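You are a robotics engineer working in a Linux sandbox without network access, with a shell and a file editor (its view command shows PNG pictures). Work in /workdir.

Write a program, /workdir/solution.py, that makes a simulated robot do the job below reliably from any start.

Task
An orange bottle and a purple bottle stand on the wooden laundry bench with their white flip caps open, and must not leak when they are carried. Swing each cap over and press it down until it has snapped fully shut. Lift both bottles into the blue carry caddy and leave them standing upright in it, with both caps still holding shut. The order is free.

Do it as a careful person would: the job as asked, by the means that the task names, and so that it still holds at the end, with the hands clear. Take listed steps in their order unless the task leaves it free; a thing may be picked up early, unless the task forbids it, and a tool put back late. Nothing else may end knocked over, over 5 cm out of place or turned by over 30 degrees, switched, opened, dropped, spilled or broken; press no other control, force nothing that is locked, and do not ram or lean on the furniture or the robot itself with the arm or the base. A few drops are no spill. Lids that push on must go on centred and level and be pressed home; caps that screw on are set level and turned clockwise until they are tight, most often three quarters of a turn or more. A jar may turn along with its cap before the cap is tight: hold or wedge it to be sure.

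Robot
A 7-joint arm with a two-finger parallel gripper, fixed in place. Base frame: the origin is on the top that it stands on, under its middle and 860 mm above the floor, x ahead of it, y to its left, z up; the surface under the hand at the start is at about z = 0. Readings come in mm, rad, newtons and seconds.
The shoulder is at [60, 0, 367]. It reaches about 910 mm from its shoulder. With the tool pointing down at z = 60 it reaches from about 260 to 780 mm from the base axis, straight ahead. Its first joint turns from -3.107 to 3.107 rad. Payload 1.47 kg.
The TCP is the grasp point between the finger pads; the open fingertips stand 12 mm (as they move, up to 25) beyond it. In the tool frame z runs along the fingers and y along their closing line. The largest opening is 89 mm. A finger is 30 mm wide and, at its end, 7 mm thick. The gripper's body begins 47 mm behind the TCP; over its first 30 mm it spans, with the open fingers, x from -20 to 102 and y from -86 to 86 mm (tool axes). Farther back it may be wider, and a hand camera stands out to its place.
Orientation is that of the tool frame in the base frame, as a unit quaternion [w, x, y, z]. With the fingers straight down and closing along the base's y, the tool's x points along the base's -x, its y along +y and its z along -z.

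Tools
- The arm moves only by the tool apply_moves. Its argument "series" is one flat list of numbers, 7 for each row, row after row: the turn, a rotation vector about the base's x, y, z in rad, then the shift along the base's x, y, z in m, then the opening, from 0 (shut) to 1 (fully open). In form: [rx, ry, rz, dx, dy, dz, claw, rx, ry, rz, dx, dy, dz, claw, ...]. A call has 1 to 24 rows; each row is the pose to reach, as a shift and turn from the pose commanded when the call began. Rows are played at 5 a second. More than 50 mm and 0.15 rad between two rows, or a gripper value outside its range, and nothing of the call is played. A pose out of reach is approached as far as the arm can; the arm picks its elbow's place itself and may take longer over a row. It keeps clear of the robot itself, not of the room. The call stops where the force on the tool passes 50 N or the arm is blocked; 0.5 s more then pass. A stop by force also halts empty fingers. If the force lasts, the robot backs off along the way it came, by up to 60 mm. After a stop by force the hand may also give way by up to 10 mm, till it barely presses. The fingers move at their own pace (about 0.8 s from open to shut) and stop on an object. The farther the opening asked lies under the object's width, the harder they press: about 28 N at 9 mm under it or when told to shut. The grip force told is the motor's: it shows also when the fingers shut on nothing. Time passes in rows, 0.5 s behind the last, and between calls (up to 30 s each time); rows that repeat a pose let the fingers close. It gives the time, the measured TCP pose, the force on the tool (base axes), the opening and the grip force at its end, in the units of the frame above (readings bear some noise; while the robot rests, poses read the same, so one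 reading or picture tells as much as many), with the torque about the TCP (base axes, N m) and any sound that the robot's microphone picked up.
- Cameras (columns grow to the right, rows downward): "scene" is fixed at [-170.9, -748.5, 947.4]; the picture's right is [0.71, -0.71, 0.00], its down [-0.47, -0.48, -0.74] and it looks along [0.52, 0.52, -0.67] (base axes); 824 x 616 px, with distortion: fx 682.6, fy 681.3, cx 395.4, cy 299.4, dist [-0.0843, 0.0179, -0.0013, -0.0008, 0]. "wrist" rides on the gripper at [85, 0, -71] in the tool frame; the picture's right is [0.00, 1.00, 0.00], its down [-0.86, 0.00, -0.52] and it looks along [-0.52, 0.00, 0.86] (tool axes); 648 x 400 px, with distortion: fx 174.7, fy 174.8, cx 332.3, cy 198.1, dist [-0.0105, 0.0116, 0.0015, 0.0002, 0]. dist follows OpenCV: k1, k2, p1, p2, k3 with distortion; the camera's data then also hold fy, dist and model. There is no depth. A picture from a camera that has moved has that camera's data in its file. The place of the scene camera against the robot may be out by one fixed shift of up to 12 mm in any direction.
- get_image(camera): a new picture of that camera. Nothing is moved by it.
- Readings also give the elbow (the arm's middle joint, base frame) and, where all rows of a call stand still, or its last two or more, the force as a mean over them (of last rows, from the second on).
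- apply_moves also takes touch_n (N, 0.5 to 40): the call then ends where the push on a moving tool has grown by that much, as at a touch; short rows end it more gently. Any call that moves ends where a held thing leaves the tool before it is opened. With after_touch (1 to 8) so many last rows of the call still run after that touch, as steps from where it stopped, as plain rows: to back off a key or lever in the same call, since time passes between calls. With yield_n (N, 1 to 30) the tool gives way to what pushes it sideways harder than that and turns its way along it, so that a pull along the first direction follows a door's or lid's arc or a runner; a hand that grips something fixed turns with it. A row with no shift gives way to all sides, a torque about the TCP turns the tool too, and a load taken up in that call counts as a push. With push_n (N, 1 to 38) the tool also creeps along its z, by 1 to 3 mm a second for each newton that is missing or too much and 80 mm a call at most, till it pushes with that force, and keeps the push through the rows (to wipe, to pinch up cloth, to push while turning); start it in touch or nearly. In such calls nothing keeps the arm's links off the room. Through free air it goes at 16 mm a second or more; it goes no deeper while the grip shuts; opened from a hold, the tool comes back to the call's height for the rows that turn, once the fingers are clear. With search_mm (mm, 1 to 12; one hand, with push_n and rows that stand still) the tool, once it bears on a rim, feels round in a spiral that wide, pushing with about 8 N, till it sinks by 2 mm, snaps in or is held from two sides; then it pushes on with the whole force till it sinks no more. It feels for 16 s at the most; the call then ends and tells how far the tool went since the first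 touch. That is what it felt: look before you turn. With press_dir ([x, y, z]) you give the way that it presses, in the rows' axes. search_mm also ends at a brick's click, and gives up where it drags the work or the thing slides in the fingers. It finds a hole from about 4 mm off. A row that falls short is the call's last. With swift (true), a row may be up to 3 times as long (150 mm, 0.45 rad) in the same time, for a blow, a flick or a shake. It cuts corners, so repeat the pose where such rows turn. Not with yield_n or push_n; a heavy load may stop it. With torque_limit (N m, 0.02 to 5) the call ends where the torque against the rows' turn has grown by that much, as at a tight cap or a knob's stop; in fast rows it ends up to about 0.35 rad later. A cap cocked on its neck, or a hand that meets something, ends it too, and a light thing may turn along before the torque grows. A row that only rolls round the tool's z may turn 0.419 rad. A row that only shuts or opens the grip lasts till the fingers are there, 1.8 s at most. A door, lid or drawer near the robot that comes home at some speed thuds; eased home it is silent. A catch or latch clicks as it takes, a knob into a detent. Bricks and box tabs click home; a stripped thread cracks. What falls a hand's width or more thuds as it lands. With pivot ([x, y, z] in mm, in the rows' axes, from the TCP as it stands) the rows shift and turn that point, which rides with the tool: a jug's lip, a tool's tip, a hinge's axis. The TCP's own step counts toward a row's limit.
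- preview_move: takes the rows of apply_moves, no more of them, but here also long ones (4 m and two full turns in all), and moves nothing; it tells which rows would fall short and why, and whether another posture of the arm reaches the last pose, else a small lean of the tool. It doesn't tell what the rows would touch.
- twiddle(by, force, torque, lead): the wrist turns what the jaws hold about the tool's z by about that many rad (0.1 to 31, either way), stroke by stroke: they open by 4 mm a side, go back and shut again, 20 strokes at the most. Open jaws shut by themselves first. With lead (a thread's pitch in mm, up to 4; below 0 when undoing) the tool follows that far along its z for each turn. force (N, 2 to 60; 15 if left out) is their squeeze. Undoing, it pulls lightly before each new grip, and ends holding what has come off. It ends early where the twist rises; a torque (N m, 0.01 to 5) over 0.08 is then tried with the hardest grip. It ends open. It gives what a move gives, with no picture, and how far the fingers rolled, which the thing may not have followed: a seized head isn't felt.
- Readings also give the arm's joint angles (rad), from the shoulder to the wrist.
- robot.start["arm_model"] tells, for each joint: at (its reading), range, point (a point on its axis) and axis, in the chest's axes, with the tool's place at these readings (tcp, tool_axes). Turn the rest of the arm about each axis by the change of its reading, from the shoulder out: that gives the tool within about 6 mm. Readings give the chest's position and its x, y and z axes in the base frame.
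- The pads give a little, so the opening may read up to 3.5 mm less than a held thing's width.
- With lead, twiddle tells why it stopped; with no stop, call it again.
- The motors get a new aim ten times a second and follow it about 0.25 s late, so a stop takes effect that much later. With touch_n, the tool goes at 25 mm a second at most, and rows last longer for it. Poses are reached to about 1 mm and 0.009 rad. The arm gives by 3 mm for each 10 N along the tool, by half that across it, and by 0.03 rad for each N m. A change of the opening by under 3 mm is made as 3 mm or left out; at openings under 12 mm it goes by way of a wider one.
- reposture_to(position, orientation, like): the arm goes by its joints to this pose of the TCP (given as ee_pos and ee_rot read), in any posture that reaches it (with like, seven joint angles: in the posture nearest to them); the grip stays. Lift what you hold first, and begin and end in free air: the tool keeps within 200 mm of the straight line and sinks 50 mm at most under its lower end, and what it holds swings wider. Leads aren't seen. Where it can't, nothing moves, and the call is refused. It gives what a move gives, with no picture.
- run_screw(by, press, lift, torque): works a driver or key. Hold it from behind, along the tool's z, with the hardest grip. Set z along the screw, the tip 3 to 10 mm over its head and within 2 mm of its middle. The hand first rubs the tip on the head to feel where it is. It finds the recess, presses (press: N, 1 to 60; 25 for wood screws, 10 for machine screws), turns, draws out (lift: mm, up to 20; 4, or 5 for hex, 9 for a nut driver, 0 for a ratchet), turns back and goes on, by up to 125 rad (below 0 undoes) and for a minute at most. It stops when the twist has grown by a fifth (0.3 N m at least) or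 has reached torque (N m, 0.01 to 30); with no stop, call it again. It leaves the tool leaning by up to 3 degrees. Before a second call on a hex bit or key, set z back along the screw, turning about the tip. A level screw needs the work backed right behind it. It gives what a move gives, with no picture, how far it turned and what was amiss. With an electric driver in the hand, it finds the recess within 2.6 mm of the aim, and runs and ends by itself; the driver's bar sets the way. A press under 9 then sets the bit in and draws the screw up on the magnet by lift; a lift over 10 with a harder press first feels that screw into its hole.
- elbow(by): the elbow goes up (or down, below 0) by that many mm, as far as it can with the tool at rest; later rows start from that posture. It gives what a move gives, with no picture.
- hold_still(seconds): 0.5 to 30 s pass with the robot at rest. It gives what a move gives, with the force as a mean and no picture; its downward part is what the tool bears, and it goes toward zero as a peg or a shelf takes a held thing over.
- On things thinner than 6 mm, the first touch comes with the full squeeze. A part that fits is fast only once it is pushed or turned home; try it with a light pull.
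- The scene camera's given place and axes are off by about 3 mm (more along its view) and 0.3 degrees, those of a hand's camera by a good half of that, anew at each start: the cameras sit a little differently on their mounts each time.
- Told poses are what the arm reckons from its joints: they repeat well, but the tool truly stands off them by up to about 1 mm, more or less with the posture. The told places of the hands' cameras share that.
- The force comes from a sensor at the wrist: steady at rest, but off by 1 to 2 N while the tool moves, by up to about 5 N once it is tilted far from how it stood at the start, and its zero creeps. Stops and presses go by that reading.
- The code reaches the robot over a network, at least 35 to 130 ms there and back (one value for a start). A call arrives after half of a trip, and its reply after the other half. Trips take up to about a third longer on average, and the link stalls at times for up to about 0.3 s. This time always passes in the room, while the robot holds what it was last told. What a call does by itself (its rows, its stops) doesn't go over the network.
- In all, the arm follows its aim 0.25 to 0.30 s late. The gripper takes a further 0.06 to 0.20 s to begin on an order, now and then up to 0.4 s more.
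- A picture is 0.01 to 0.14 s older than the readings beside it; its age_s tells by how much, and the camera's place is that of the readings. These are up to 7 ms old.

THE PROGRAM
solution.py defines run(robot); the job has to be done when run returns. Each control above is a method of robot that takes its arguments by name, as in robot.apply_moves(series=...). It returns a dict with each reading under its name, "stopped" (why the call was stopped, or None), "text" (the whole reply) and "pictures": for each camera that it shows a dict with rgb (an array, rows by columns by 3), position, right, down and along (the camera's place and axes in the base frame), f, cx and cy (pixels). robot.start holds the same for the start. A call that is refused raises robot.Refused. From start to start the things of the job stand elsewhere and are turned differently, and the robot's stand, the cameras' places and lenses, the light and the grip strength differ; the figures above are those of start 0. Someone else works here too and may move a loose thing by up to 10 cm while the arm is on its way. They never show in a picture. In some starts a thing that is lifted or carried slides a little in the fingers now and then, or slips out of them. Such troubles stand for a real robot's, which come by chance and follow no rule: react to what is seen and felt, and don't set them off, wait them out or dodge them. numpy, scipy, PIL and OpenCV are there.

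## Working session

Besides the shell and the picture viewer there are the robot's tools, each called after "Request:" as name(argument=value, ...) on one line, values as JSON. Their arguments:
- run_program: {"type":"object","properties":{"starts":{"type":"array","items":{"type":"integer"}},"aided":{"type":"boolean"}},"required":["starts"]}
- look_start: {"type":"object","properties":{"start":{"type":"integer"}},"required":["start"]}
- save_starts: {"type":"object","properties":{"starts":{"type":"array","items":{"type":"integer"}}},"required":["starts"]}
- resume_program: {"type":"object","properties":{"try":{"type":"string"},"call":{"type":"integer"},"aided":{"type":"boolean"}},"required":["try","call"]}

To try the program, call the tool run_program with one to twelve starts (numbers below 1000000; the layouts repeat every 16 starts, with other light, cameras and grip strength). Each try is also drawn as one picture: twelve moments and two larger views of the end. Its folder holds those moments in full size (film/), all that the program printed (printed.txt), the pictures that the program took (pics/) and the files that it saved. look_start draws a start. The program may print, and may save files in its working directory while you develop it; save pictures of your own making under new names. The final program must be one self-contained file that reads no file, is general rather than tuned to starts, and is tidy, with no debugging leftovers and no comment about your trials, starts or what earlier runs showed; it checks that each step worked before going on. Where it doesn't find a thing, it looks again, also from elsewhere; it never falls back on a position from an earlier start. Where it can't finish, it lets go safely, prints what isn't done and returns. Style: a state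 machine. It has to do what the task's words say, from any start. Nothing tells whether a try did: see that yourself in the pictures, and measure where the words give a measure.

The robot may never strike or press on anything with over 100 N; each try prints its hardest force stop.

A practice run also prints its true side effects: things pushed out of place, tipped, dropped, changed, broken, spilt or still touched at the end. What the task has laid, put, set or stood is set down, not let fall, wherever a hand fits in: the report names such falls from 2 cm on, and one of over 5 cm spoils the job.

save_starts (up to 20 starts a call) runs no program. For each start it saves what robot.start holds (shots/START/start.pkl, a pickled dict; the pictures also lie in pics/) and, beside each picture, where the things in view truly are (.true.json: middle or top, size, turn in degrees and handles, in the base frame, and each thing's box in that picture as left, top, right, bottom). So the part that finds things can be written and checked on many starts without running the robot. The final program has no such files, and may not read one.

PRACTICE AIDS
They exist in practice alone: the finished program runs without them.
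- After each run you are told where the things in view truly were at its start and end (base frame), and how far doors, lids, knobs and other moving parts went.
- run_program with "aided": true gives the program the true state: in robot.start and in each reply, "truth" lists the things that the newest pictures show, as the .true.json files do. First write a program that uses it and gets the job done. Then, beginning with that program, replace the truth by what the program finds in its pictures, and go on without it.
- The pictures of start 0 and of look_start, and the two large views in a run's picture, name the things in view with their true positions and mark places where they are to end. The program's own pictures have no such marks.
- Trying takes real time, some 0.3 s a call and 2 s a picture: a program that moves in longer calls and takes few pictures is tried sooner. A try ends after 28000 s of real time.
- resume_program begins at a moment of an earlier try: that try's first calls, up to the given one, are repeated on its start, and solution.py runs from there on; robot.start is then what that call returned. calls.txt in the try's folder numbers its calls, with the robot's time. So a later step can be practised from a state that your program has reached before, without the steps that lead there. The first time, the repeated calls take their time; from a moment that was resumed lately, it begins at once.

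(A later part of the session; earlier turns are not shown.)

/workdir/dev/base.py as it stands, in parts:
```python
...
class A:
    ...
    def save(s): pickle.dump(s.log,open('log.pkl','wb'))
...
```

View /workdir/runs/036_start103/film.png

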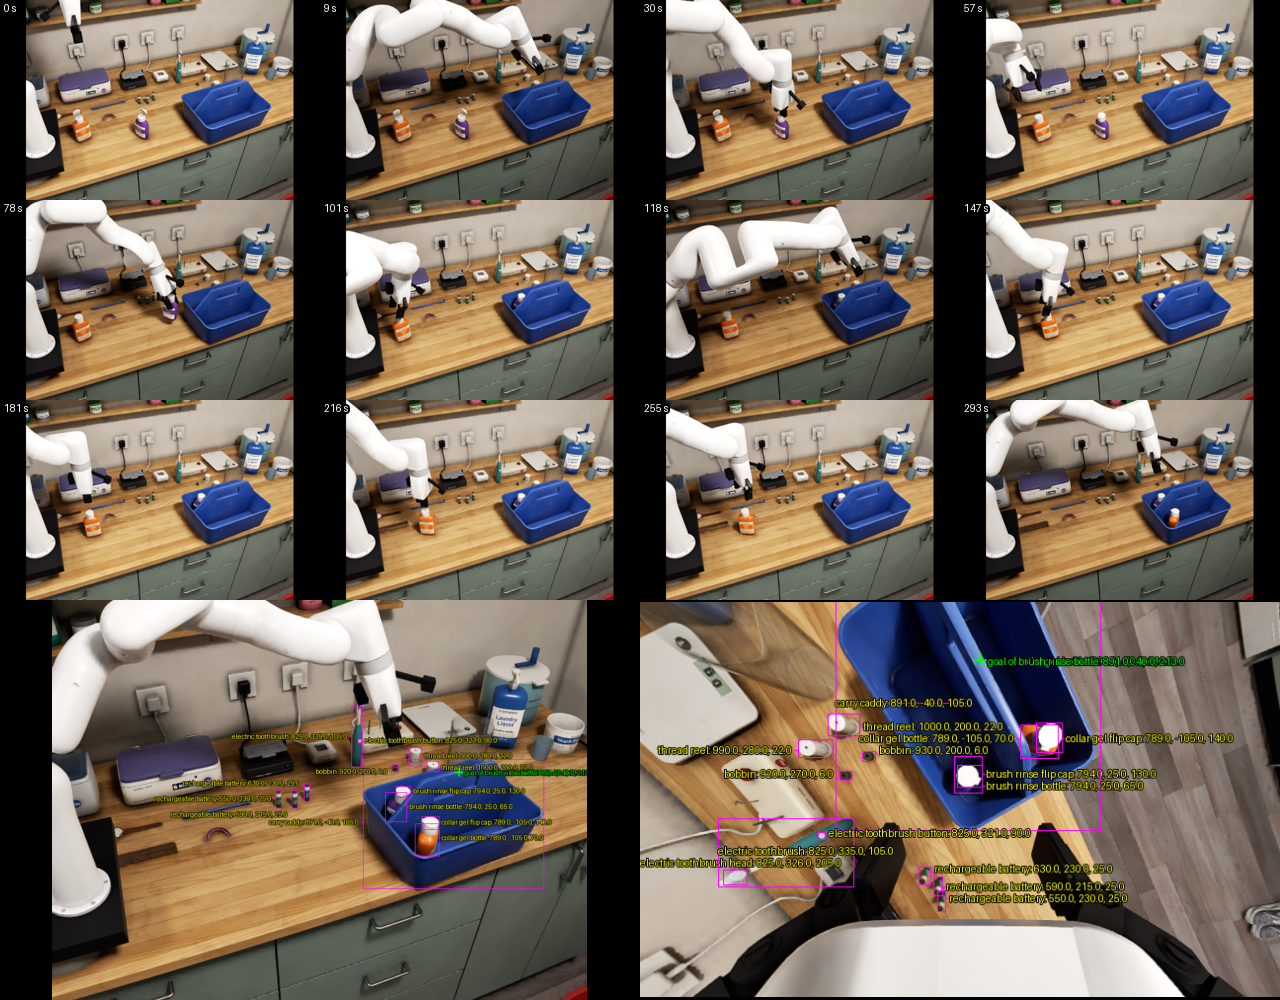

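View /workdir/runs/036_start101/film.png

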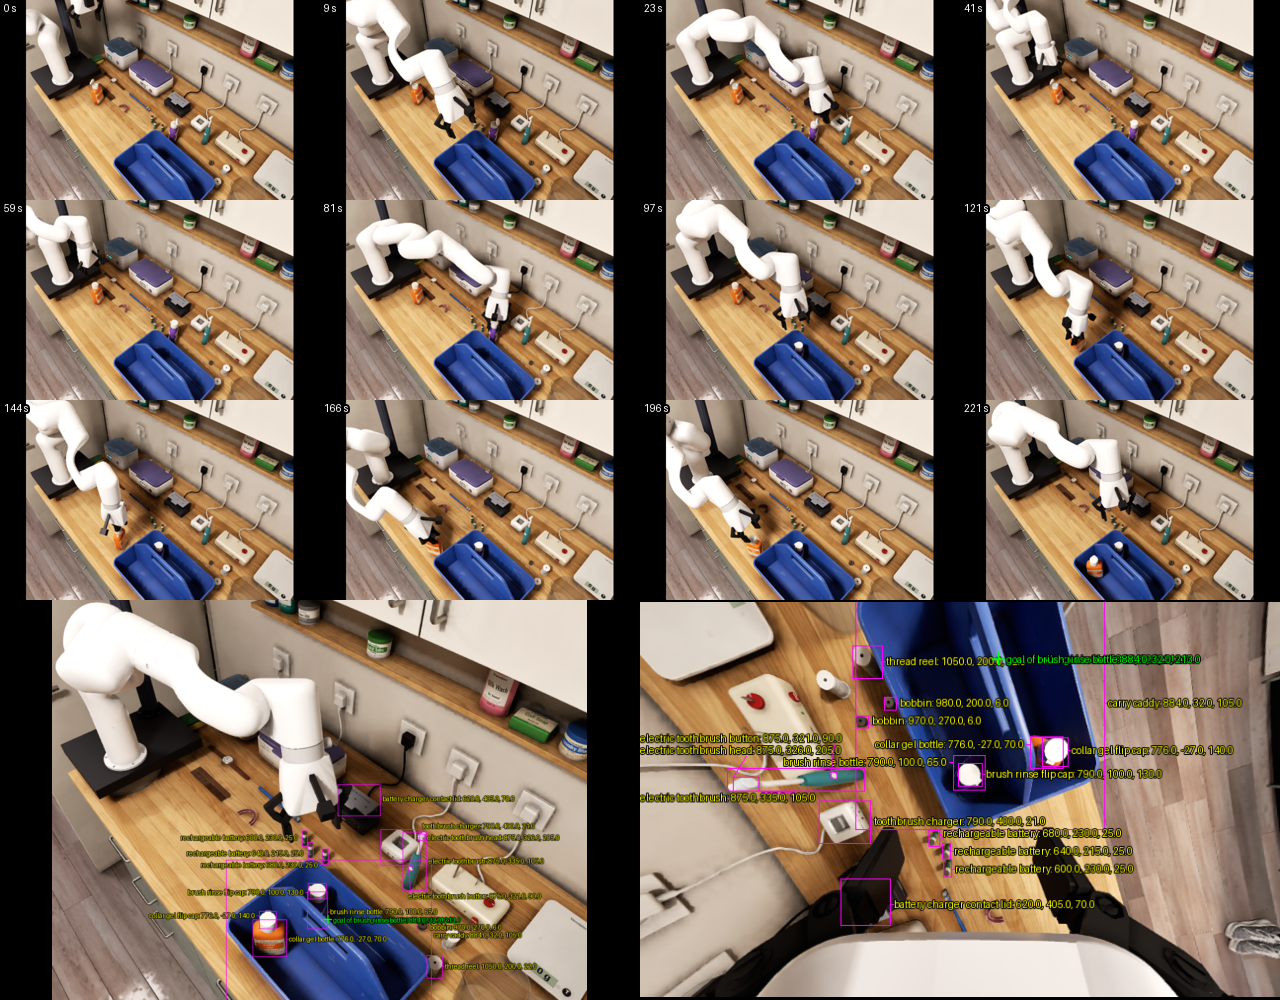

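View /workdir/runs/036_start111/film.png

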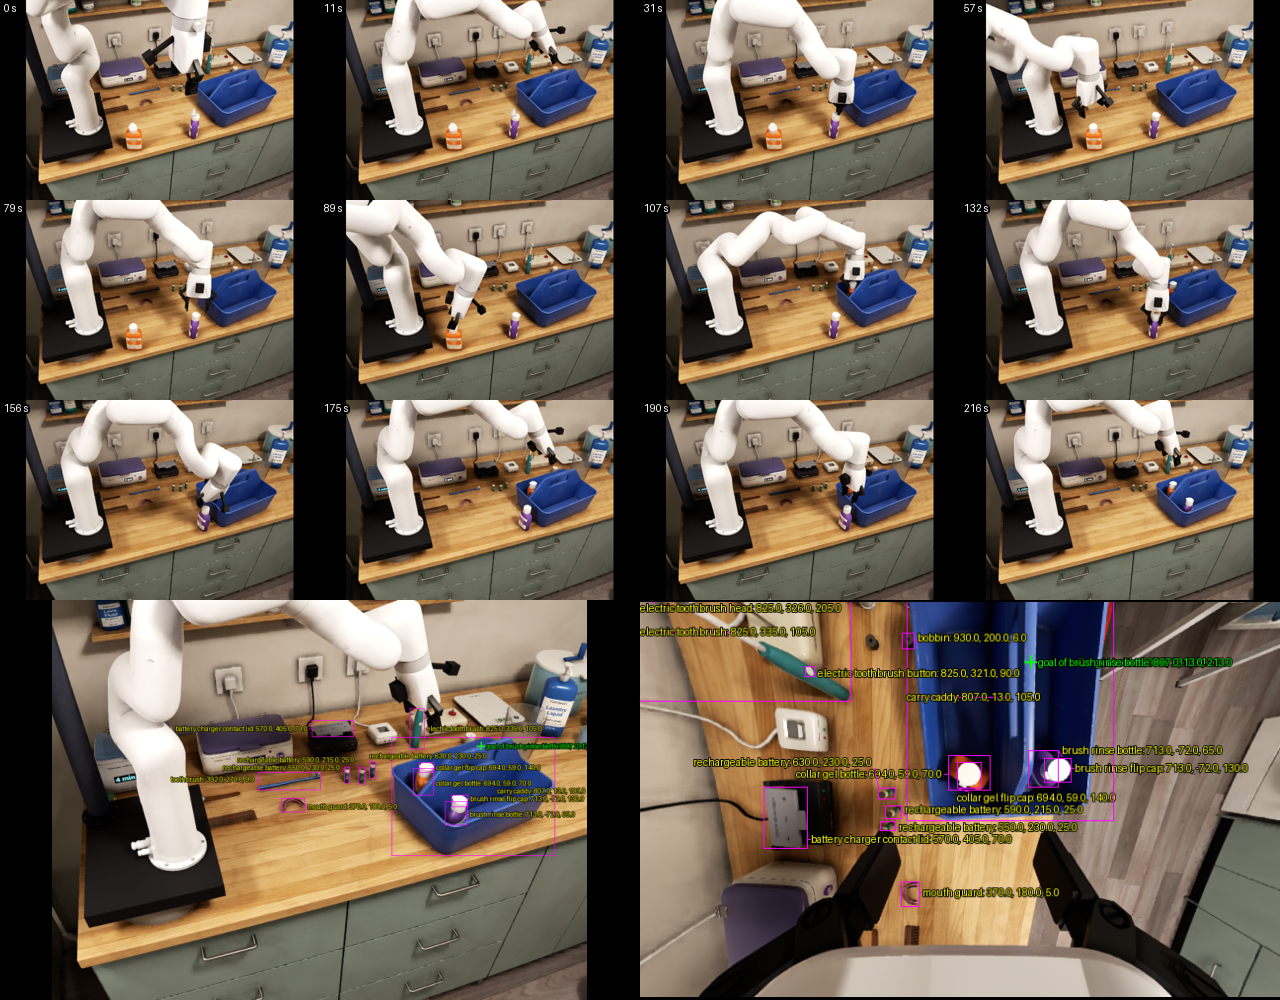

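View /tmp/036_start103_scenes.png

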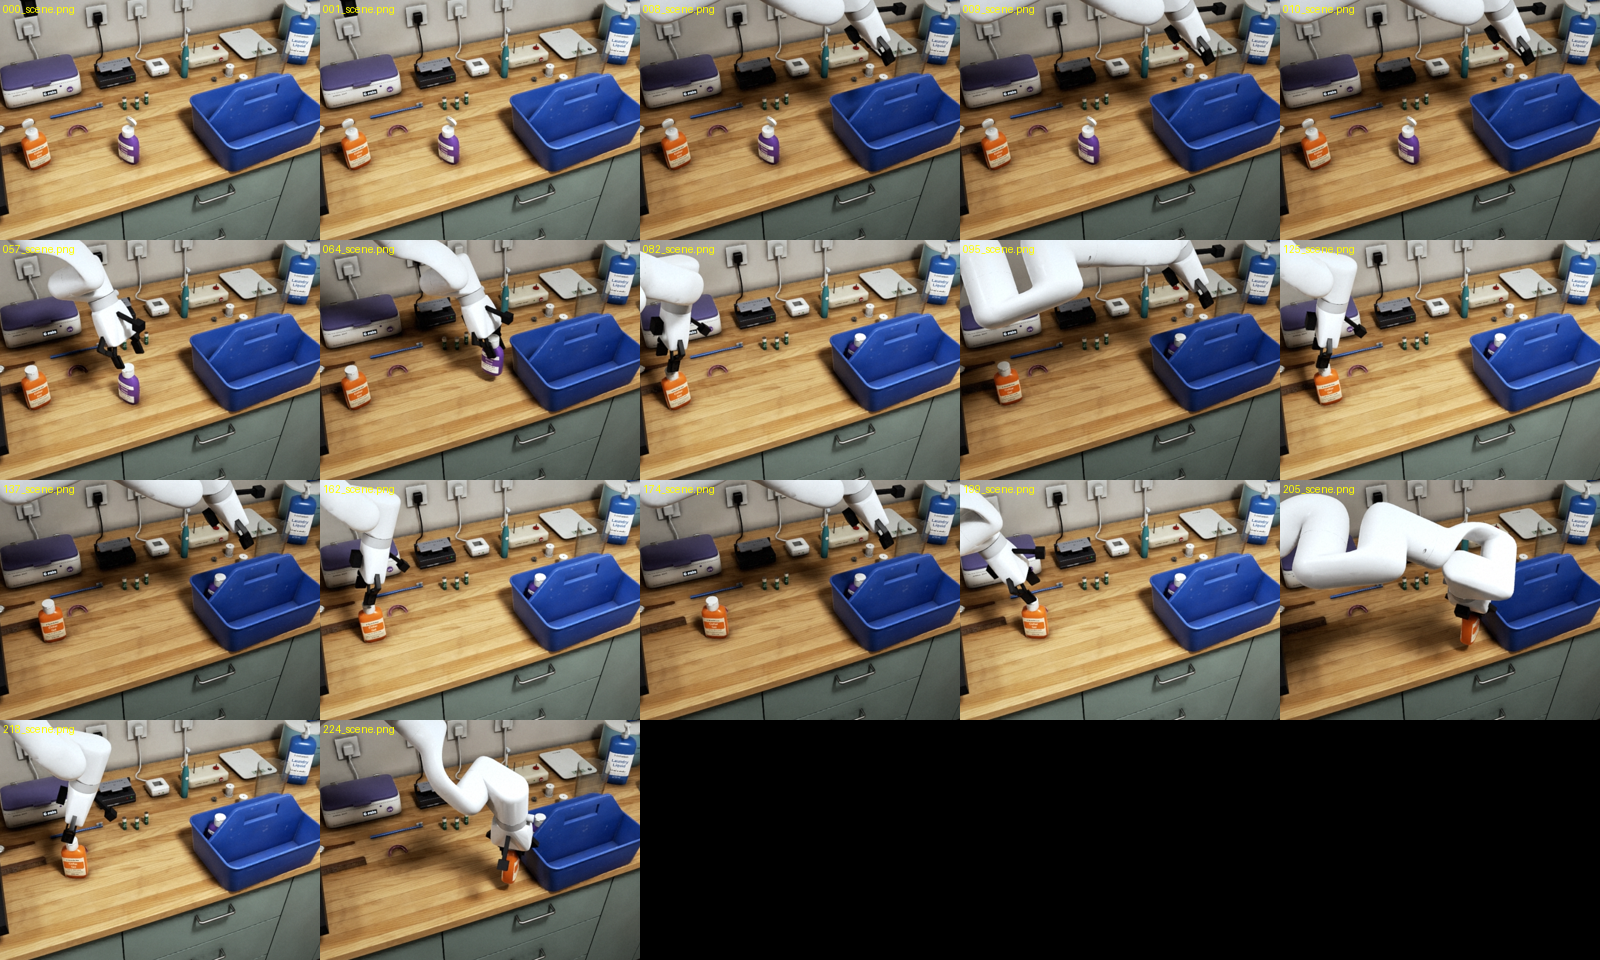

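```bash
cd /workdir; python3 - <<'EOF'
from PIL import Image
ims=[Image.open(f'runs/036_start{s}/film.png').convert('RGB').crop((0,0,1280,600)) for s in (105,109,110)]
o=Image.new('RGB',(1280,1800))
for i,a in enumerate(ims): o.paste(a,(0,600*i))
o.save('/tmp/three.png')
EOF
python3 - <<'EOF'
import re
for s in range(100,112):
    L=[l.split() for l in open(f'/workdir/runs/036_start{s}/calls.txt')]
    t=[float(l[1]) for l in L]; n=[l[3][0] if l[3]!='apply_moves' else 'M' for l in L]
    out=[]
    for i in range(len(L)):
        d=t[i]-(t[i-1] if i else 0)
        out.append(f'{d:.1f}' if n[i]=='M' else n[i])
    if t[-1]>140: print(s,' '.join(out[44:]),'\n')
EOF
```

```text
101 g p 2.4 r p 2.6 3.5 g g 3.7 1.6 p 1.2 g 3.6 2.7 2.2 1.6 p 2.1 g p 3.0 g p 3.0 2.9 g g 3.8 1.8 p p p p p p p p p p p p p p p p p p p p p p p p p p p p 3.1 1.6 1.6 1.4 p 3.2 g p 1.0 g p 2.4 1.7 g 1.5 2.0 1.4 2.8 1.2 1.4 p 2.4 g p 2.7 3.0 g g 3.8 1.8 p 3.6 1.8 1.6 1.4 p 2.2 g p 1.8 1.8 g 2.0 2.0 1.4 2.5 1.2 1.4 p 2.2 g p 1.9 3.1 g g 3.7 1.8 p 1.1 g 2.7 2.7 1.4 1.4 p 2.4 g p 2.2 g 2.4 

103 p 2.4 3.5 g g 3.9 1.8 p 1.8 g 3.8 2.7 2.1 1.4 p 1.9 g p 3.3 g p 3.0 3.0 g g 3.7 1.8 p 2.0 1.7 2.0 p 2.8 g g p 2.1 r p 1.4 0.9 g p 1.0 g p 1.0 1.7 g 1.4 2.0 1.4 2.1 1.1 1.4 p 2.0 g p 2.2 2.9 g g 3.8 1.7 p 1.2 1.6 2.0 p 2.8 g g p 2.9 g p 1.0 g p 1.6 1.7 g 1.5 2.0 1.6 2.0 1.1 1.4 p 1.6 g p 1.4 2.9 g g 3.7 2.0 p 1.9 1.5 2.0 p 2.5 g g p 2.4 g p 0.9 g p 2.0 1.7 g 1.5 1.9 1.6 2.0 1.2 1.3 p 2.2 g p 2.9 2.9 g g 3.7 1.6 p 2.9 g 1.6 4.3 1.8 2.1 1.4 p 2.2 g p 1.8 2.9 g g 3.8 1.7 p 3.5 g 3.7 2.7 2.4 1.3 p 1.2 4.9 g p 1.9 g 1.5 

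105 p 2.6 3.3 g g 3.7 1.8 p 1.5 g 1.4 0.8 2.0 p 3.2 g g p 1.7 g p 3.0 2.0 g 1.4 2.0 1.4 2.5 1.2 1.4 p 3.2 r p 1.6 1.2 g p 1.6 1.9 g g 3.7 1.5 p 1.0 g 4.6 2.5 1.6 1.3 p 3.5 1.0 g p 3.7 g p 2.6 2.9 g g 3.7 1.8 p 3.6 g 3.0 2.7 1.6 1.3 p 2.8 g p 2.3 g 1.6 

108 p 1.8 4.1 g g 3.9 1.6 p 1.2 g 1.7 0.9 1.9 p 2.8 g g p 1.6 0.9 g p 1.8 g p 1.9 2.2 g 1.5 2.1 1.6 2.8 1.3 1.4 p 2.0 g p 2.3 3.5 g g 3.9 1.8 p 1.2 g 1.9 1.1 2.0 p 3.2 g g p 1.6 g p 2.7 2.1 g 1.5 2.1 1.6 2.7 1.3 1.4 p 2.9 g p 1.9 g p 2.1 3.0 g g 3.8 1.9 p 2.0 g 3.1 1.3 1.9 p 3.6 g g p 1.6 0.9 g p 2.8 3.3 g 1.5 2.1 1.5 3.3 1.2 1.5 p 3.1 1.2 g p 1.5 g p 3.3 3.3 g g 3.8 1.8 p 1.1 g 3.0 2.8 1.6 1.5 p 3.0 g p 1.2 g 2.2 

109 g g 4.1 1.8 p 2.4 g 2.4 4.1 2.1 1.6 1.6 p 2.3 g p 1.4 3.0 g g 3.8 1.9 p 4.2 g 3.1 2.8 1.4 1.5 p 4.9 g p 2.7 g p 1.7 3.3 g g 3.8 1.8 p 5.1 g 3.8 2.8 2.2 1.4 p 1.8 5.1 g p 2.2 g 2.0 

110 g g 3.8 1.7 p 3.1 g 2.2 3.1 2.1 1.7 1.4 p 2.3 g p 1.4 r p 1.6 2.9 g g 3.9 1.8 p 3.1 g 3.0 2.7 1.5 1.4 p 4.2 g p 2.1 g p 1.7 3.4 g g 3.8 1.8 p 1.4 g 3.4 2.8 1.7 1.5 p 4.9 g p 2.1 g 2.8 

111 p 2.8 4.1 g p 3.0 g g p 3.0 3.3 g p 3.0 g g p 3.0 2.8 g g 3.7 1.6 p 3.0 g 3.1 2.6 1.6 1.4 p 2.8 g p 1.6 g p 2.8 3.3 g g 3.7 1.8 p 4.6 g 2.9 1.4 1.4 p 3.6 g g p 1.6 0.8 g p 2.6 3.3 g g 3.7 1.7 p 1.1 g 3.0 1.4 1.4 p 3.4 g g p 1.7 0.8 g p 1.4 2.0 g p 2.6 g g p 1.7 2.7 g g 3.7 1.6 p 2.6 g 2.9 2.8 1.7 1.5 p 1.1 g p 2.6 g 1.9 
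```

View /tmp/three.png

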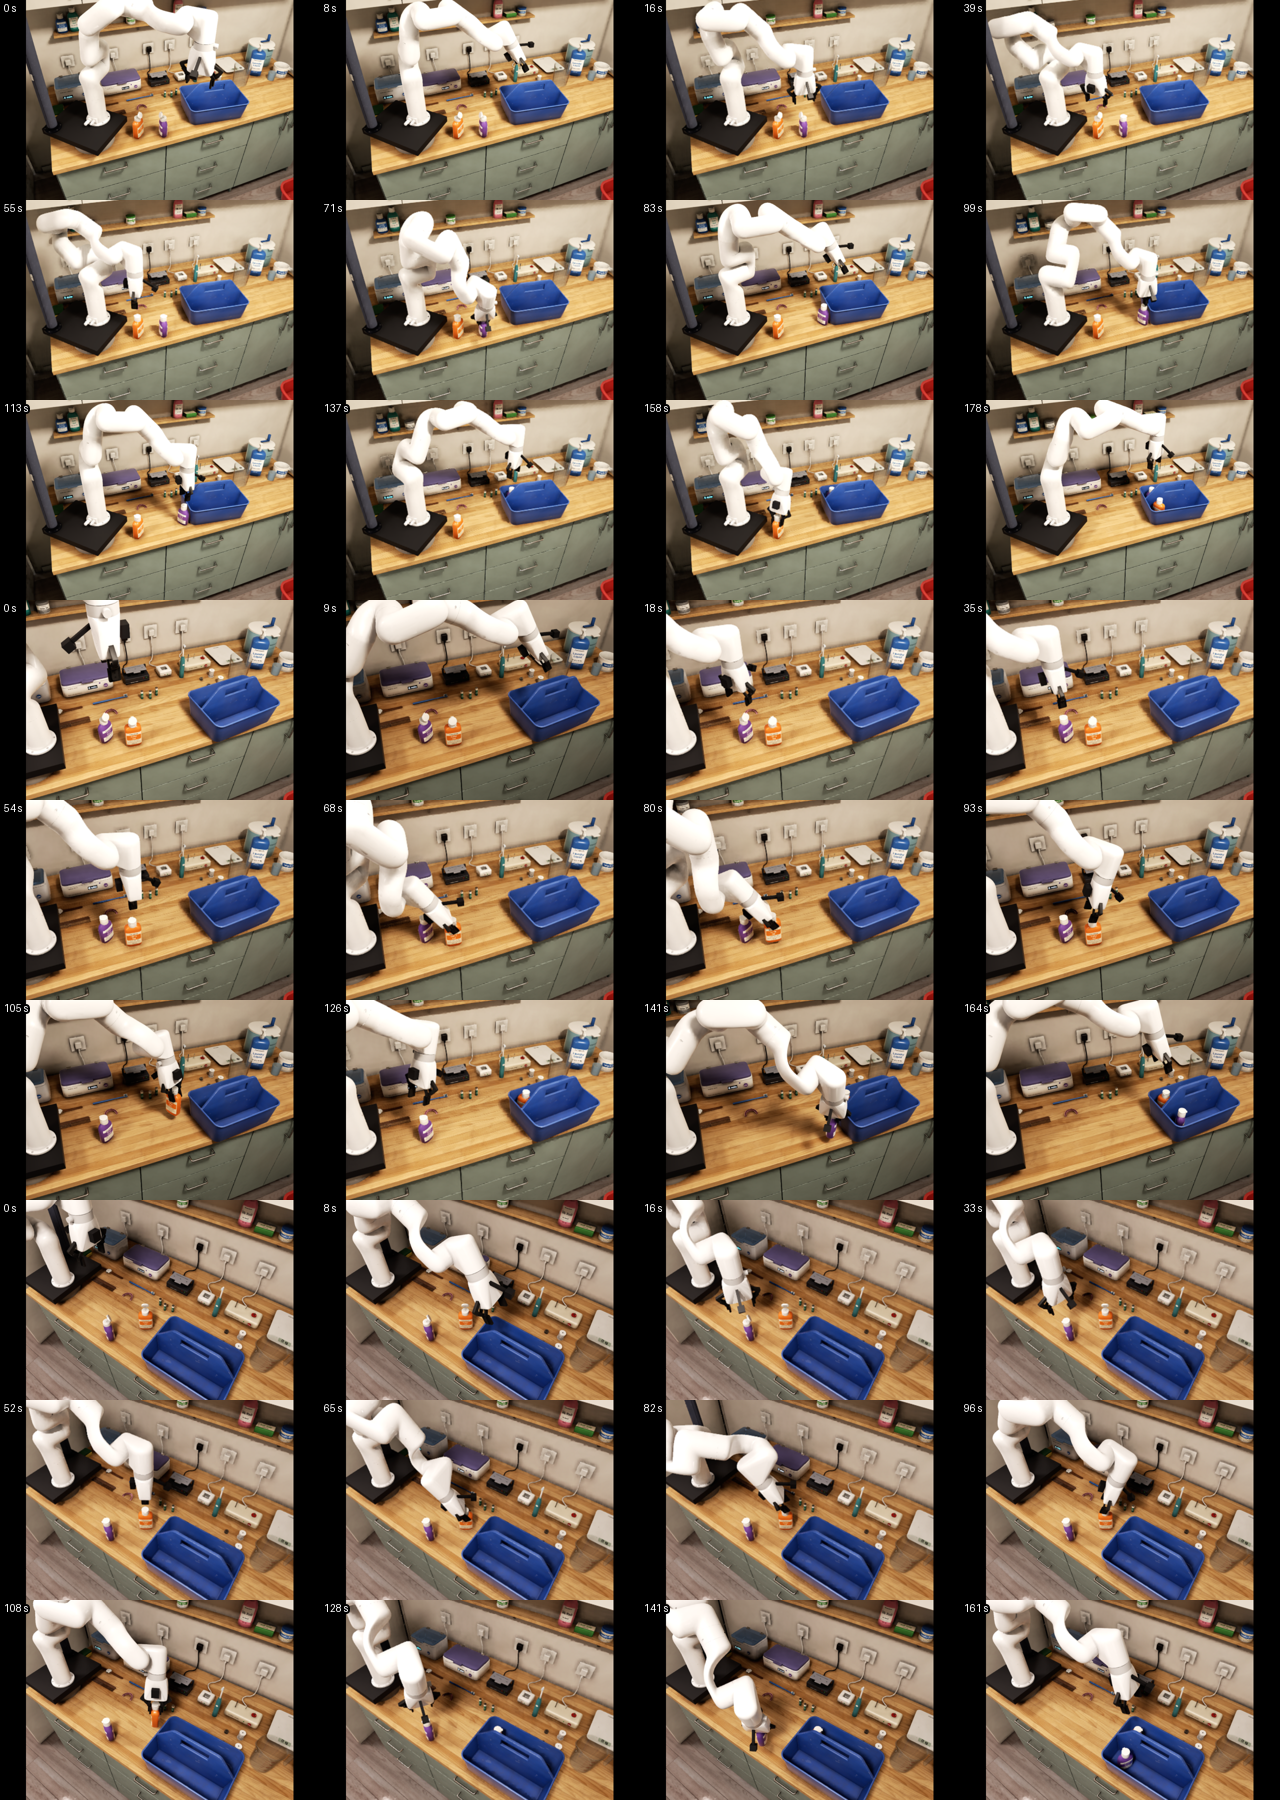

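```bash
cd /workdir; python3 - <<'EOF'
for s in (101,103,105,108,109,110,111):
    L=[l.split() for l in open(f'/workdir/runs/036_start{s}/calls.txt')]
    t=[float(l[1]) for l in L]; n=[l[3][0] if l[3]!='apply_moves' else 'M' for l in L]
    d=[t[i]-(t[i-1] if i else 0) for i in range(len(L))]
    print('==',s)
    for i in range(len(L)-6):
        if n[i]=='g' and n[i+1]=='g' and n[i+2]=='M' and n[i+3]=='M' and d[i+2]>3.4:
            j=i+4
            while n[j]=='p': j+=1
            print('   ',' '.join(f'{k+1}:{d[k]:.1f}' if n[k]=='M' else f'{k+1}:{n[k]}' for k in range(j,min(j+8,len(L)))), ' t=',t[j])
EOF
cat dev/p3*.py | sed -n 1,200p
```

```text
== 101
    57:1.2 58:g 59:3.6 60:2.7 61:2.2 62:1.6 63:p 64:2.1  t= 85.0
    104:3.1 105:1.6 106:1.6 107:1.4 108:p 109:3.2 110:g 111:p  t= 120.8
    135:3.6 136:1.8 137:1.6 138:1.4 139:p 140:2.2 141:g 142:p  t= 166.0
    163:1.1 164:g 165:2.7 166:2.7 167:1.4 168:1.4 169:p 170:2.4  t= 204.4
== 103
    53:1.8 54:g 55:3.8 56:2.7 57:2.1 58:1.4 59:p 60:1.9  t= 78.2
    73:2.0 74:1.7 75:2.0 76:p 77:2.8 78:g 79:g 80:p  t= 111.1
    111:1.2 112:1.6 113:2.0 114:p 115:2.8 116:g 117:g 118:p  t= 156.0
    145:1.9 146:1.5 147:2.0 148:p 149:2.5 150:g 151:g 152:p  t= 197.3
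    179:2.9 180:g 181:1.6 182:4.3 183:1.8 184:2.1 185:1.4 186:p  t= 241.6
    197:3.5 198:g 199:3.7 200:2.7 201:2.4 202:1.3 203:p 204:1.2  t= 271.6
== 105
    53:1.5 54:g 55:1.4 56:0.8 57:2.0 58:p 59:3.2 60:g  t= 75.2
    90:1.0 91:g 92:4.6 93:2.5 94:1.6 95:1.3 96:p 97:3.5  t= 122.3
    111:3.6 112:g 113:3.0 114:2.7 115:1.6 116:1.3 117:p 118:2.8  t= 161.5
== 108
    53:1.2 54:g 55:1.7 56:0.9 57:1.9 58:p 59:2.8 60:g  t= 76.4
    90:1.2 91:g 92:1.9 93:1.1 94:2.0 95:p 96:3.2 97:g  t= 124.5
    126:2.0 127:g 128:3.1 129:1.3 130:1.9 131:p 132:3.6 133:g  t= 175.3
    164:1.1 165:g 166:3.0 167:2.8 168:1.6 169:1.5 170:p 171:3.0  t= 231.1
== 109
    50:2.4 51:g 52:2.4 53:4.1 54:2.1 55:1.6 56:1.6 57:p  t= 73.1
    68:4.2 69:g 70:3.1 71:2.8 72:1.4 73:1.5 74:p 75:4.9  t= 105.3
    88:5.1 89:g 90:3.8 91:2.8 92:2.2 93:1.4 94:p 95:1.8  t= 141.0
== 110
    50:3.1 51:g 52:2.2 53:3.1 54:2.1 55:1.7 56:1.4 57:p  t= 70.9
    71:3.1 72:g 73:3.0 74:2.7 75:1.5 76:1.4 77:p 78:4.2  t= 107.9
    91:1.4 92:g 93:3.4 94:2.8 95:1.7 96:1.5 97:p 98:4.9  t= 140.6
== 111
    69:3.0 70:g 71:3.1 72:2.6 73:1.6 74:1.4 75:p 76:2.8  t= 101.5
    89:4.6 90:g 91:2.9 92:1.4 93:1.4 94:p 95:3.6 96:g  t= 136.7
    110:1.1 111:g 112:3.0 113:1.4 114:1.4 115:p 116:3.4 117:g  t= 165.3
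    139:2.6 140:g 141:2.9 142:2.8 143:1.7 144:1.5 145:p 146:1.1  t= 200.8
# ---------------------------------------------------------------- the arm

FULL_OPENING, SHUT_TIP = 89.0, 24.3
SHOULDER = np.array([60.0, 0.0, 367.0])
HAND_CAMERA = np.array([[85.0, 0.0, -71.0]])
ARM_LENGTH, WRIST_BACK, WRIST_OFFSET = 648.0, 247.0, 76.0


def hand_axes(poses):
    """Tool axes, as matrix columns, of one pose or an array of poses."""
    heading, lean = poses[..., 3], poses[..., 4]
    ch, sh, cl, sl = np.cos(heading), np.sin(heading), np.cos(lean), np.sin(lean)
    return np.stack([np.stack([ch * cl, sh, ch * sl], -1), np.stack([sh * cl, -ch, sh * sl], -1),
                     np.stack([sl, 0 * sl, -cl], -1)], -2)


def carried(poses, points):
    """Where points that are given in the tool frame lie at each of the poses."""
    return points @ np.swapaxes(hand_axes(poses), -1, -2) + poses[..., None, :3]


def shifted(poses, shift):
    return poses + np.r_[shift, 0, 0]


def drawn_back(poses, distance):
    """The poses moved back along their own fingers."""
    return poses - np.c_[hand_axes(poses)[..., 2] * distance, np.zeros((len(poses), 2))]


def hand_points(opening):
    """Points over the outside of the gripper, its linkage and its camera, in the tool frame."""
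    def box(xs, ys, zs):
        return np.array(list(itertools.product(xs, ys, zs)), float)

    half = opening / 2
    tip = np.sqrt(55 ** 2 - (half - 9) ** 2) - 30
    edge = np.array([[half + 14, tip - 10], [half + 18, tip - 44], [58 + 0.3 * opening, -40 - 0.3 * opening]])
    edge = np.vstack([np.linspace(edge[0], edge[1], 3, endpoint=False), np.linspace(edge[1], edge[2], 4)])
    finger = np.vstack([box((-15, 0, 15), (half + 7,), tip - np.array([0, 14, 28, 44]))]
                       + [box((-9, 9), (y,), (z,)) for y, z in edge])
    across = np.linspace(-51, 51, 8)
    housing = [box((-depth, depth), across, (z,)) for depth, z in ((24, -47), (28, -70), (31, -95), (36, -130))]
    return np.vstack([finger, finger * [1, -1, 1], *housing, box((0,), (-51, 51), (-47, -70, -95)),
                      *(oval(radius, radius, z, count=10) for radius, z in ((42, -165), (42, -210), (52, -255))),
                      box((-56, -44), (-18, 0, 18), (-83, -118)), box((60,), (0,), (-104,)),
                      box((74,), (-13, 13), (-79,)), box((95,), (-13, 0, 13), (-66,)),
                      box((107,), (-13, 13), (-87,))])


def closing_points(opening):
    """The hand's points as the fingers close on a bottle from this opening."""
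    return np.vstack([hand_points(width) for width in np.linspace(opening, 2 * CAP_RADIUS, 3)])


def from_shoulder(poses):
    """Radius and bearing of the TCP round the first joint, and the heading against that bearing."""
    x, y = poses[..., 0] - SHOULDER[0], poses[..., 1] - SHOULDER[1]
    angle = np.arctan2(y, x)
    return np.hypot(x, y), angle, wrap(poses[..., 3] - angle)


def spare_reach(poses):
    """How much farther the arm could stretch, and how far its wrist is from the first joint's axis."""
    axis = hand_axes(poses)[..., 2]
    back = poses[..., :3] - WRIST_BACK * axis - SHOULDER
    along = (back * axis).sum(-1)
    aside = np.sqrt((back ** 2).sum(-1) - along ** 2)
    return ARM_LENGTH - np.hypot(along, aside - WRIST_OFFSET), np.hypot(back[..., 0], back[..., 1])


def strain(poses):
    """Cost of a pose for the arm: stretched out, folded onto itself or with the wrist wound up."""
    spare, near = spare_reach(poses)
    winding = abs(from_shoulder(poses)[2])
    cost = (np.maximum(45 - spare, 0) / 20) ** 2 + (np.maximum(250 - near, 0) / 40) ** 2 + (winding / 1.8) ** 4
    return np.where((spare > 3) & (winding < rad(160)), cost, np.inf)


def in_steps(corners, step):
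    """Evenly spaced poses along the lines through the corners, without the first."""
    corners = np.array(corners, float)
    corners[:, 3] = np.unwrap(corners[:, 3])
    change = np.diff(corners, axis=0)
    steps = np.maximum(np.linalg.norm(change[:, :3], axis=1) / step, np.linalg.norm(change[:, 3:], axis=1) / 0.135)
    marks = np.r_[0, np.cumsum(steps + 1e-6)]
    wanted = np.linspace(0, marks[-1], int(np.ceil(marks[-1])) + 1)[1:]
    return np.stack([np.interp(wanted, marks, column) for column in corners.T], axis=1)


def swing(corners):
    """Poses that go round the first joint from corner to corner while the hand turns as the wrist allows."""
    polar = np.array([[*from_shoulder(pose), pose[2], pose[4]] for pose in corners])
    legs = [np.linspace(a, b, 2 + int(np.linalg.norm((b - a) * [1, a[0], 100, 0, 100]) / 16), endpoint=False)
            for a, b in zip(polar, polar[1:])]
    radius, angle, heading, z, lean = np.vstack([*legs, polar[-1]]).T
    return np.c_[SHOULDER[0] + radius * np.cos(angle), SHOULDER[1] + radius * np.sin(angle), z,
                 angle + heading, lean]


class Arm:
    """Plays paths of hand poses and keeps the newest readings."""

    def __init__(self, robot):
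        self.robot = robot
        self.readings = robot.start
        self.claw = min(robot.start["opening"] / FULL_OPENING, 1.0)
        self.heard = ""

    def note(self, reply):
        self.readings = reply
        self.heard += "".join(line for line in reply["text"].splitlines() if line.startswith("heard"))
        return reply

    @property
    def pos(self):
        return np.array(self.readings["ee_pos"], float)

    @property
    def rot(self):
        return Rotation.from_quat(np.roll(self.readings["ee_rot"], -1)).as_matrix()

    @property
    def pose(self):
        rot = self.rot
        return np.r_[self.pos, np.arctan2(rot[0, 1], -rot[1, 1]), np.arctan2(rot[2, 0], -rot[2, 2])]

    @property
    def opening(self):
        return self.readings["opening"]

    @property
    def drift(self):
        """How far the upper arm or the forearm has wound round toward an end stop that may cut the reach."""
        first, third, fifth = self.readings["joint angles"][:5:2]
        return max(abs(first - from_shoulder(self.pose)[1]), abs(third), abs(fifth))

    def rows(self, path):
        turns = Rotation.from_matrix(hand_axes(path) @ self.rot.T).as_rotvec()
        return np.c_[turns, (path[:, :3] - self.pos) / 1000]

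    def series(self, rows):
        return np.c_[rows, np.full(len(rows), self.claw)][:24].ravel().tolist()

    def reaches(self, corners):
        path = in_steps([self.pose, *corners], 20)
        sparse = path[np.unique(np.linspace(0, len(path) - 1, 24).round().astype(int))]
        try:
            return "fall short" not in self.robot.preview_move(series=self.series(self.rows(sparse)))["text"]
        except self.robot.Refused:
            return False

    def play(self, path, **guard):
        """Go through these poses, one a row; True if the last one was reached."""
        for part in np.split(path, range(len(path) % 22 or 22, len(path), 22)):
            rows = self.rows(part)
            lead = int(max(np.linalg.norm(rows[0, :3]) / 0.145, np.linalg.norm(rows[0, 3:]) / 0.049))
            rows = np.vstack([np.outer(np.arange(1, lead + 1) / (lead + 1), rows[0]), rows])    # if off the path
            reply = self.note(self.robot.apply_moves(series=self.series(rows), **guard))
            if reply["stopped"] or np.linalg.norm(self.pos - part[-1, :3]) > 6:
                return False
        return True

    def follow(self, corners, step, **guard):
        return self.play(in_steps([self.pose, *corners], step), **guard)

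    def move(self, pose, step=40, **guard):
        return self.follow([pose], step, **guard)

    def rise(self, height, step=30):
        return self.move(shifted(self.pose, UP * height), step)

    def rise_to(self, z):
        for _ in range(2):          # a loss from the fingers ends the first move that follows it
            if self.pos[2] < z - 5:
                self.rise(z - self.pos[2])

    def set_opening(self, opening):
        self.claw = min(opening / FULL_OPENING, 1.0)
        self.note(self.robot.apply_moves(series=self.series(np.zeros((3, 6)))))

    def unwind(self, pose):
        """Go by the joints to the posture with the elbow up and the wrist in mid range."""
        quat = np.roll(Rotation.from_matrix(hand_axes(pose)).as_quat(), 1)
        like = [float(from_shoulder(pose)[1]), 0, 0, 1.5, 0, 1.5, 0]
        self.note(self.robot.reposture_to(position=pose[:3].tolist(), orientation=quat.tolist(), like=like))

    def picture(self, camera):
        return self.robot.get_image(camera=camera)["pictures"][camera]
```

```bash
cd /workdir; ls dev; ls runs/036_start101/film; cat dev/mk.sh; cat dev/devlog.py
```

```text
base.py
data.py
devcollar.py
devdrop.py
devlay.py
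devlog.py
devtip.py
devunwind.py
e1.py
e2.py
e3.py
ed.py
ev_b.py
ev_c.py
ev_f.py
ev_g.py
ev_h.py
ev_i.py
ev_k.py
ev_k2.py
ev_l.py
ev_m.py
ev_o.py
ev_p.py
ev_r.py
ev_r2.py
ev_s.py
ld.py
lg.sh
mk.sh
old
ov_b.py
ov_c.py
ov_n.py
p0_head.py
p1_shapes.py
p2_vision.py
p3_arm.py
p4_plan.py
p5_job.py
pics.py
probe.py
probe2.py
sheet.py
stub_job.py
vis.py
00_0s.png
01_9s.png
02_23s.png
03_41s.png
04_59s.png
05_81s.png
06_97s.png
07_121s.png
08_144s.png
09_166s.png
10_196s.png
11_221s.png
cd /workdir/dev; cat p0_head.py p1_shapes.py p2_vision.py p3_arm.py p4_plan.py p5_job.py $1 > ../solution.py; python -m py_compile ../solution.py && wc -l ../solution.py


# ======== development logging
import pickle as _pk, json as _js, time as _tm, traceback as _tb
_LOG=[];_TRUTH={};_CUR={'state':'','job':None}
_NAMES={'orange':'collar gel','purple':'brush rinse'}
def _say(*a):
    j=_CUR['job'];print('%.1f'%j.arm.readings['t'],*a,file=open('log.txt','a'))
def _upd(o):
    for t in o.get('truth') or []: _TRUTH[t['name']]=t
def _picture(self,camera):
    o=self.robot.get_image(camera=camera);_upd(o);pic=o['pictures'][camera];j=_CUR['job']
    _LOG.append(dict(tag=_CUR['state'],who=j.bottle and j.bottle.colour,cam=camera,pic=pic,p=self.pos,R=self.rot,opening=self.opening,truth=_js.loads(_js.dumps(_TRUTH)),
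        est={b.colour:(b.pos,b.rot,b.flap,b.snapped) for b in j.bottles},caddy=(j.caddy.pos,j.caddy.rot)))
    return pic
Arm.picture=_picture
_note=Arm.note
def _note2(self,r):
    _note(self,r);h=[l for l in r['text'].splitlines() if l.startswith('heard')]
    if _CUR['state'] in('carry','put_back','swing_up') and not r['stopped']: _say('     .',self.pos,'open',r['opening'])
    if r['stopped'] or h: _say('    ',(r['stopped'] or '').splitlines()[-1][:70] if r['stopped'] else '',h,'z %.1f'%self.pos[2],'F',r['contact_force'],'open',r['opening'])
    return r
Arm.note=_note2
_reach=Job.reachable
def _reach2(self,*a):
    r=_reach(self,*a)
    if r[0]!=0: _say('     reach index',r[0],'of',len(a[0]))
    return r
Job.reachable=_reach2
_bestfit=BottleFit.best
def _wrapstate(name):
    f=getattr(Job,name)
    def g(self):
        _CUR['state']=name;n=len(_LOG);t=_tm.process_time()
        try: r=f(self)
        except self.robot.Refused as e: _say(name,'REFUSED',e);raise
        b=self.bottle;o=''
        if name in('measure_caddy','find_caddy','carry') and self.caddy.pos is not None:
            o+=' caddy %s %.1f'%(self.caddy.pos[:2],np.degrees(yaw_of(self.caddy.rot)))
            if 'carry caddy' in _TRUTH: T=_TRUTH['carry caddy'];o+=' err %s %.1f'%(self.caddy.pos[:2]-T['centre'][:2],np.degrees(wrap(2*(yaw_of(self.caddy.rot)-rad(T['yaw'])))/2))
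        if b and b.pos is not None:
            o+=' %s %s yaw %.0f flap %.0f %s%s'%(b.colour,b.middle,np.degrees(b.yaw),np.degrees(b.flap),'up' if b.upright else 'TIP%.0f'%np.degrees(np.arccos(b.rot[2,2])),' snapped'*bool(b.snapped))
            T=_TRUTH.get(_NAMES[b.colour]+' bottle')
            if T and name!='carry': o+=' err %s %.0f'%((b.middle-T['centre'])[:2],np.degrees(wrap(2*(b.yaw-rad(T['yaw'])))/2))
        _say(name.upper(),'pics',list(range(n,len(_LOG))),'lean %.0f'%np.degrees(self.arm.pose[4]),o,'->',r.name,'cpu %.1f'%(_tm.process_time()-t),'J',np.array(self.arm.readings['joint angles']),'E',np.array(self.arm.readings['elbow']).round())
        return r
    setattr(Job,name,g)
for _s in State:
    if _s.name not in('DONE','CHOOSE'): _wrapstate(_s.name.lower())
def run(robot):
    np.set_printoptions(precision=1,suppress=True,linewidth=200)
    j=_CUR['job']=Job(robot);_upd(robot.start)
    try: j.run()
    except Exception: _say(_tb.format_exc());raise
    finally: _pk.dump(_LOG,open('log.pkl','wb'))
```

```bash
cd /workdir; cat > solution.py <<'EOF'
def run(robot):
    s = robot.start
    print(s["text"][:900])
    print("stopped:", s["stopped"])
EOF
```

```text
(no output)
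```

Request:
resume_program(try="036_start109", call=52)

```text
start 109: the program ran to its end; ended at 76 s after 0 calls; force stops 0; side effects: collar gel is still touched; picture: runs/037_start109/film.png
truly, at the start (base frame, mm): collar gel flip cap middle [420.0, -59.0, 149.0], turned to 70.0 degrees (shut 0.0, open 150.0); brush rinse flip cap middle [326.0, 9.0, 139.0], turned to 70.0 degrees (shut 0.0, open 150.0); collar gel bottle middle [422.0, -44.0, 66.0], turned 172.0 degrees; carry caddy middle [901.0, -47.0, 105.0], turned -175.0 degrees; brush rinse bottle middle [317.0, 21.0, 61.0], turned -143.0 degrees
truly, at the end (base frame, mm): collar gel flip cap middle [713.0, 29.0, 282.0], turned to -0.0 degrees (shut 0.0, open 150.0); brush rinse flip cap middle [319.0, 22.0, 126.0], turned to -0.0 degrees (shut 0.0, open 150.0); collar gel bottle middle [713.0, 28.0, 212.0], turned 137.0 degrees; carry caddy middle [901.0, -47.0, 105.0], turned -175.0 degrees; brush rinse bottle middle [319.0, 22.0, 61.0], turned -143.0 degrees; rechargeable battery middle [630.0, 230.0, 25.0], turned 0.0 degrees; rechargeable battery middle [590.0, 215.0, 25.0], turned 0.0 degrees; electric toothbrush head middle [825.0, 326.0, 205.0], turned to -0.0 degrees (shut 0.0, open 360.0); rechargeable battery middle [550.0, 230.0, 25.0], turned 0.0 degrees; electric toothbrush button middle [825.0, 321.0, 90.0], slid to -0.0 (shut 0.0, open 3.0); bobbin middle [930.0, 200.0, 6.0], turned 0.0 degrees; electric toothbrush middle [825.0, 335.0, 105.0], turned 0.0 degrees; bobbin middle [920.0, 270.0, 6.0], turned 0.0 degrees; thread reel middle [1000.0, 200.0, 22.0], turned 0.0 degrees; toothbrush charger middle [740.0, 400.0, 21.0], turned 0.0 degrees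; thread reel middle [990.0, 280.0, 22.0], turned 0.0 degrees
truly, parts that move: collar gel flip cap turns from 0 (shut) to 150 (open) degrees: 70 at the start, 0 to 70 on the way, -0 at the end; brush rinse flip cap turns from 0 (shut) to 150 (open) degrees: 70 at the start, 0 to 70 on the way, -0 at the end; electric toothbrush head turns from 0 (shut) to 360 (open) degrees: -0 at the start, -0 to -0 on the way, -0 at the end; electric toothbrush button slides from 0 (shut) to 3 (open) mm: -0 at the start, -0 to -0 on the way, -0 at the end; ultraviolet steriliser start button slides from 0 (shut) to 3 (open) mm: -0 at the start, -0 to -0 on the way, -0 at the end; ultraviolet steriliser lid turns from 0 (shut) to 100 (open) degrees: -0 at the start, -0 to -0 on the way, -0 at the end; laundry bench left top drawer slides from 0 (shut) to 390 (open) mm: 0 at the start, 0 to 0 on the way, 0 at the end; laundry bench middle top drawer slides from 0 (shut) to 390 (open) mm: 0 at the start, 0 to 0 on the way, 0 at the end
t: 75.6
ee_pos: [711.7, 28.9, 253.3]
ee_rot: [0.087, 0.907, -0.333, 0.243]
contact_force: [0.5, 0.8, -2.3]
wrist_torque: [-0.08, 0.07, -0.07]
opening: 40.0
grip_force: 27.7
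joint angles: [0.037, 1.271, 1.019, 0.485, 1.712, -1.386, -1.955]
elbow: [346.1, 54.9, 426.8]
out of reach, approached as far as the arm can: row 5 (row 5: the arm is stretched; short by 12.0 mm and 0.0 rad)
joints allow a turn about the tool's z of: [5.061, -1.047]
chest position: [0.1, -0.1, 367.1]
chest axes: [[1.0, 0.0, -0.0001], [0.0, 1.0, 0.0], [0.0001, 0.0, 1.0]]
stopped: None
```

Request:
resume_program(try="036_start110", call=52)

```text
start 110: the program ran to its end; ended at 73 s after 0 calls; force stops 0; side effects: collar gel is still touched; picture: runs/038_start110/film.png
truly, at the start (base frame, mm): collar gel flip cap middle [564.0, 81.0, 149.0], turned to 70.0 degrees (shut 0.0, open 150.0); brush rinse flip cap middle [472.0, -63.0, 139.0], turned to 70.0 degrees (shut 0.0, open 150.0); collar gel bottle middle [573.0, 69.0, 66.0], turned 36.0 degrees; carry caddy middle [860.0, 5.0, 105.0], turned 0.0 degrees; brush rinse bottle middle [464.0, -76.0, 61.0], turned -34.0 degrees
truly, at the end (base frame, mm): collar gel flip cap middle [691.0, 68.0, 283.0], turned to -0.0 degrees (shut 0.0, open 150.0); brush rinse flip cap middle [464.0, -76.0, 126.0], turned to -0.0 degrees (shut 0.0, open 150.0); collar gel bottle middle [692.0, 69.0, 213.0], turned -46.0 degrees; carry caddy middle [860.0, 5.0, 105.0], turned 0.0 degrees; brush rinse bottle middle [464.0, -76.0, 61.0], turned -34.0 degrees; rechargeable battery middle [630.0, 230.0, 25.0], turned 0.0 degrees; electric toothbrush head middle [825.0, 326.0, 205.0], turned to -0.0 degrees (shut 0.0, open 360.0); rechargeable battery middle [550.0, 230.0, 25.0], turned 0.0 degrees; electric toothbrush button middle [825.0, 321.0, 90.0], slid to -0.0 (shut 0.0, open 3.0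); electric toothbrush middle [825.0, 335.0, 105.0], turned 0.0 degrees; bobbin middle [930.0, 200.0, 6.0], turned 0.0 degrees; bobbin middle [920.0, 270.0, 6.0], turned 0.0 degrees; battery charger contact lid middle [570.0, 405.0, 70.0], turned to -0.0 degrees (shut 0.0, open 160.0); thread reel middle [1000.0, 200.0, 22.0], turned 0.0 degrees; toothbrush charger middle [740.0, 400.0, 21.0], turned 0.0 degrees; mouth guard middle [370.0, 180.0, 5.0], turned 0.0 degrees
truly, parts that move: collar gel flip cap turns from 0 (shut) to 150 (open) degrees: 70 at the start, -0 to 70 on the way, -0 at the end; brush rinse flip cap turns from 0 (shut) to 150 (open) degrees: 70 at the start, 0 to 70 on the way, -0 at the end; electric toothbrush head turns from 0 (shut) to 360 (open) degrees: -0 at the start, -0 to -0 on the way, -0 at the end; electric toothbrush button slides from 0 (shut) to 3 (open) mm: -0 at the start, -0 to -0 on the way, -0 at the end; ultraviolet steriliser start button slides from 0 (shut) to 3 (open) mm: -0 at the start, -0 to -0 on the way, -0 at the end; laundry bench middle top drawer slides from 0 (shut) to 390 (open) mm: 0 at the start, 0 to 0 on the way, 0 at the end; battery charger contact lid turns from 0 (shut) to 160 (open) degrees: -0 at the start, -0 to -0 on the way, -0 at the end
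t: 73.2
ee_pos: [691.6, 68.2, 254.2]
ee_rot: [0.1, 0.893, -0.367, 0.24]
contact_force: [0.1, -0.5, -2.0]
wrist_torque: [0.09, 0.02, 0.03]
opening: 40.1
grip_force: 27.9
joint angles: [0.082, 1.243, 0.991, 0.592, 1.71, -1.442, -1.756]
elbow: [342.1, 66.9, 435.1]
out of reach, approached as far as the arm can: row 6 (row 6: the arm is stretched; short by 33.0 mm and 0.0 rad)
joints allow a turn about the tool's z of: [4.887, -1.222]
chest position: [0.0, 0.0, 367.1]
chest axes: [[1.0, -0.0001, 0.0], [0.0001, 1.0, 0.0], [0.0, 0.0, 1.0]]
stopped: None
```

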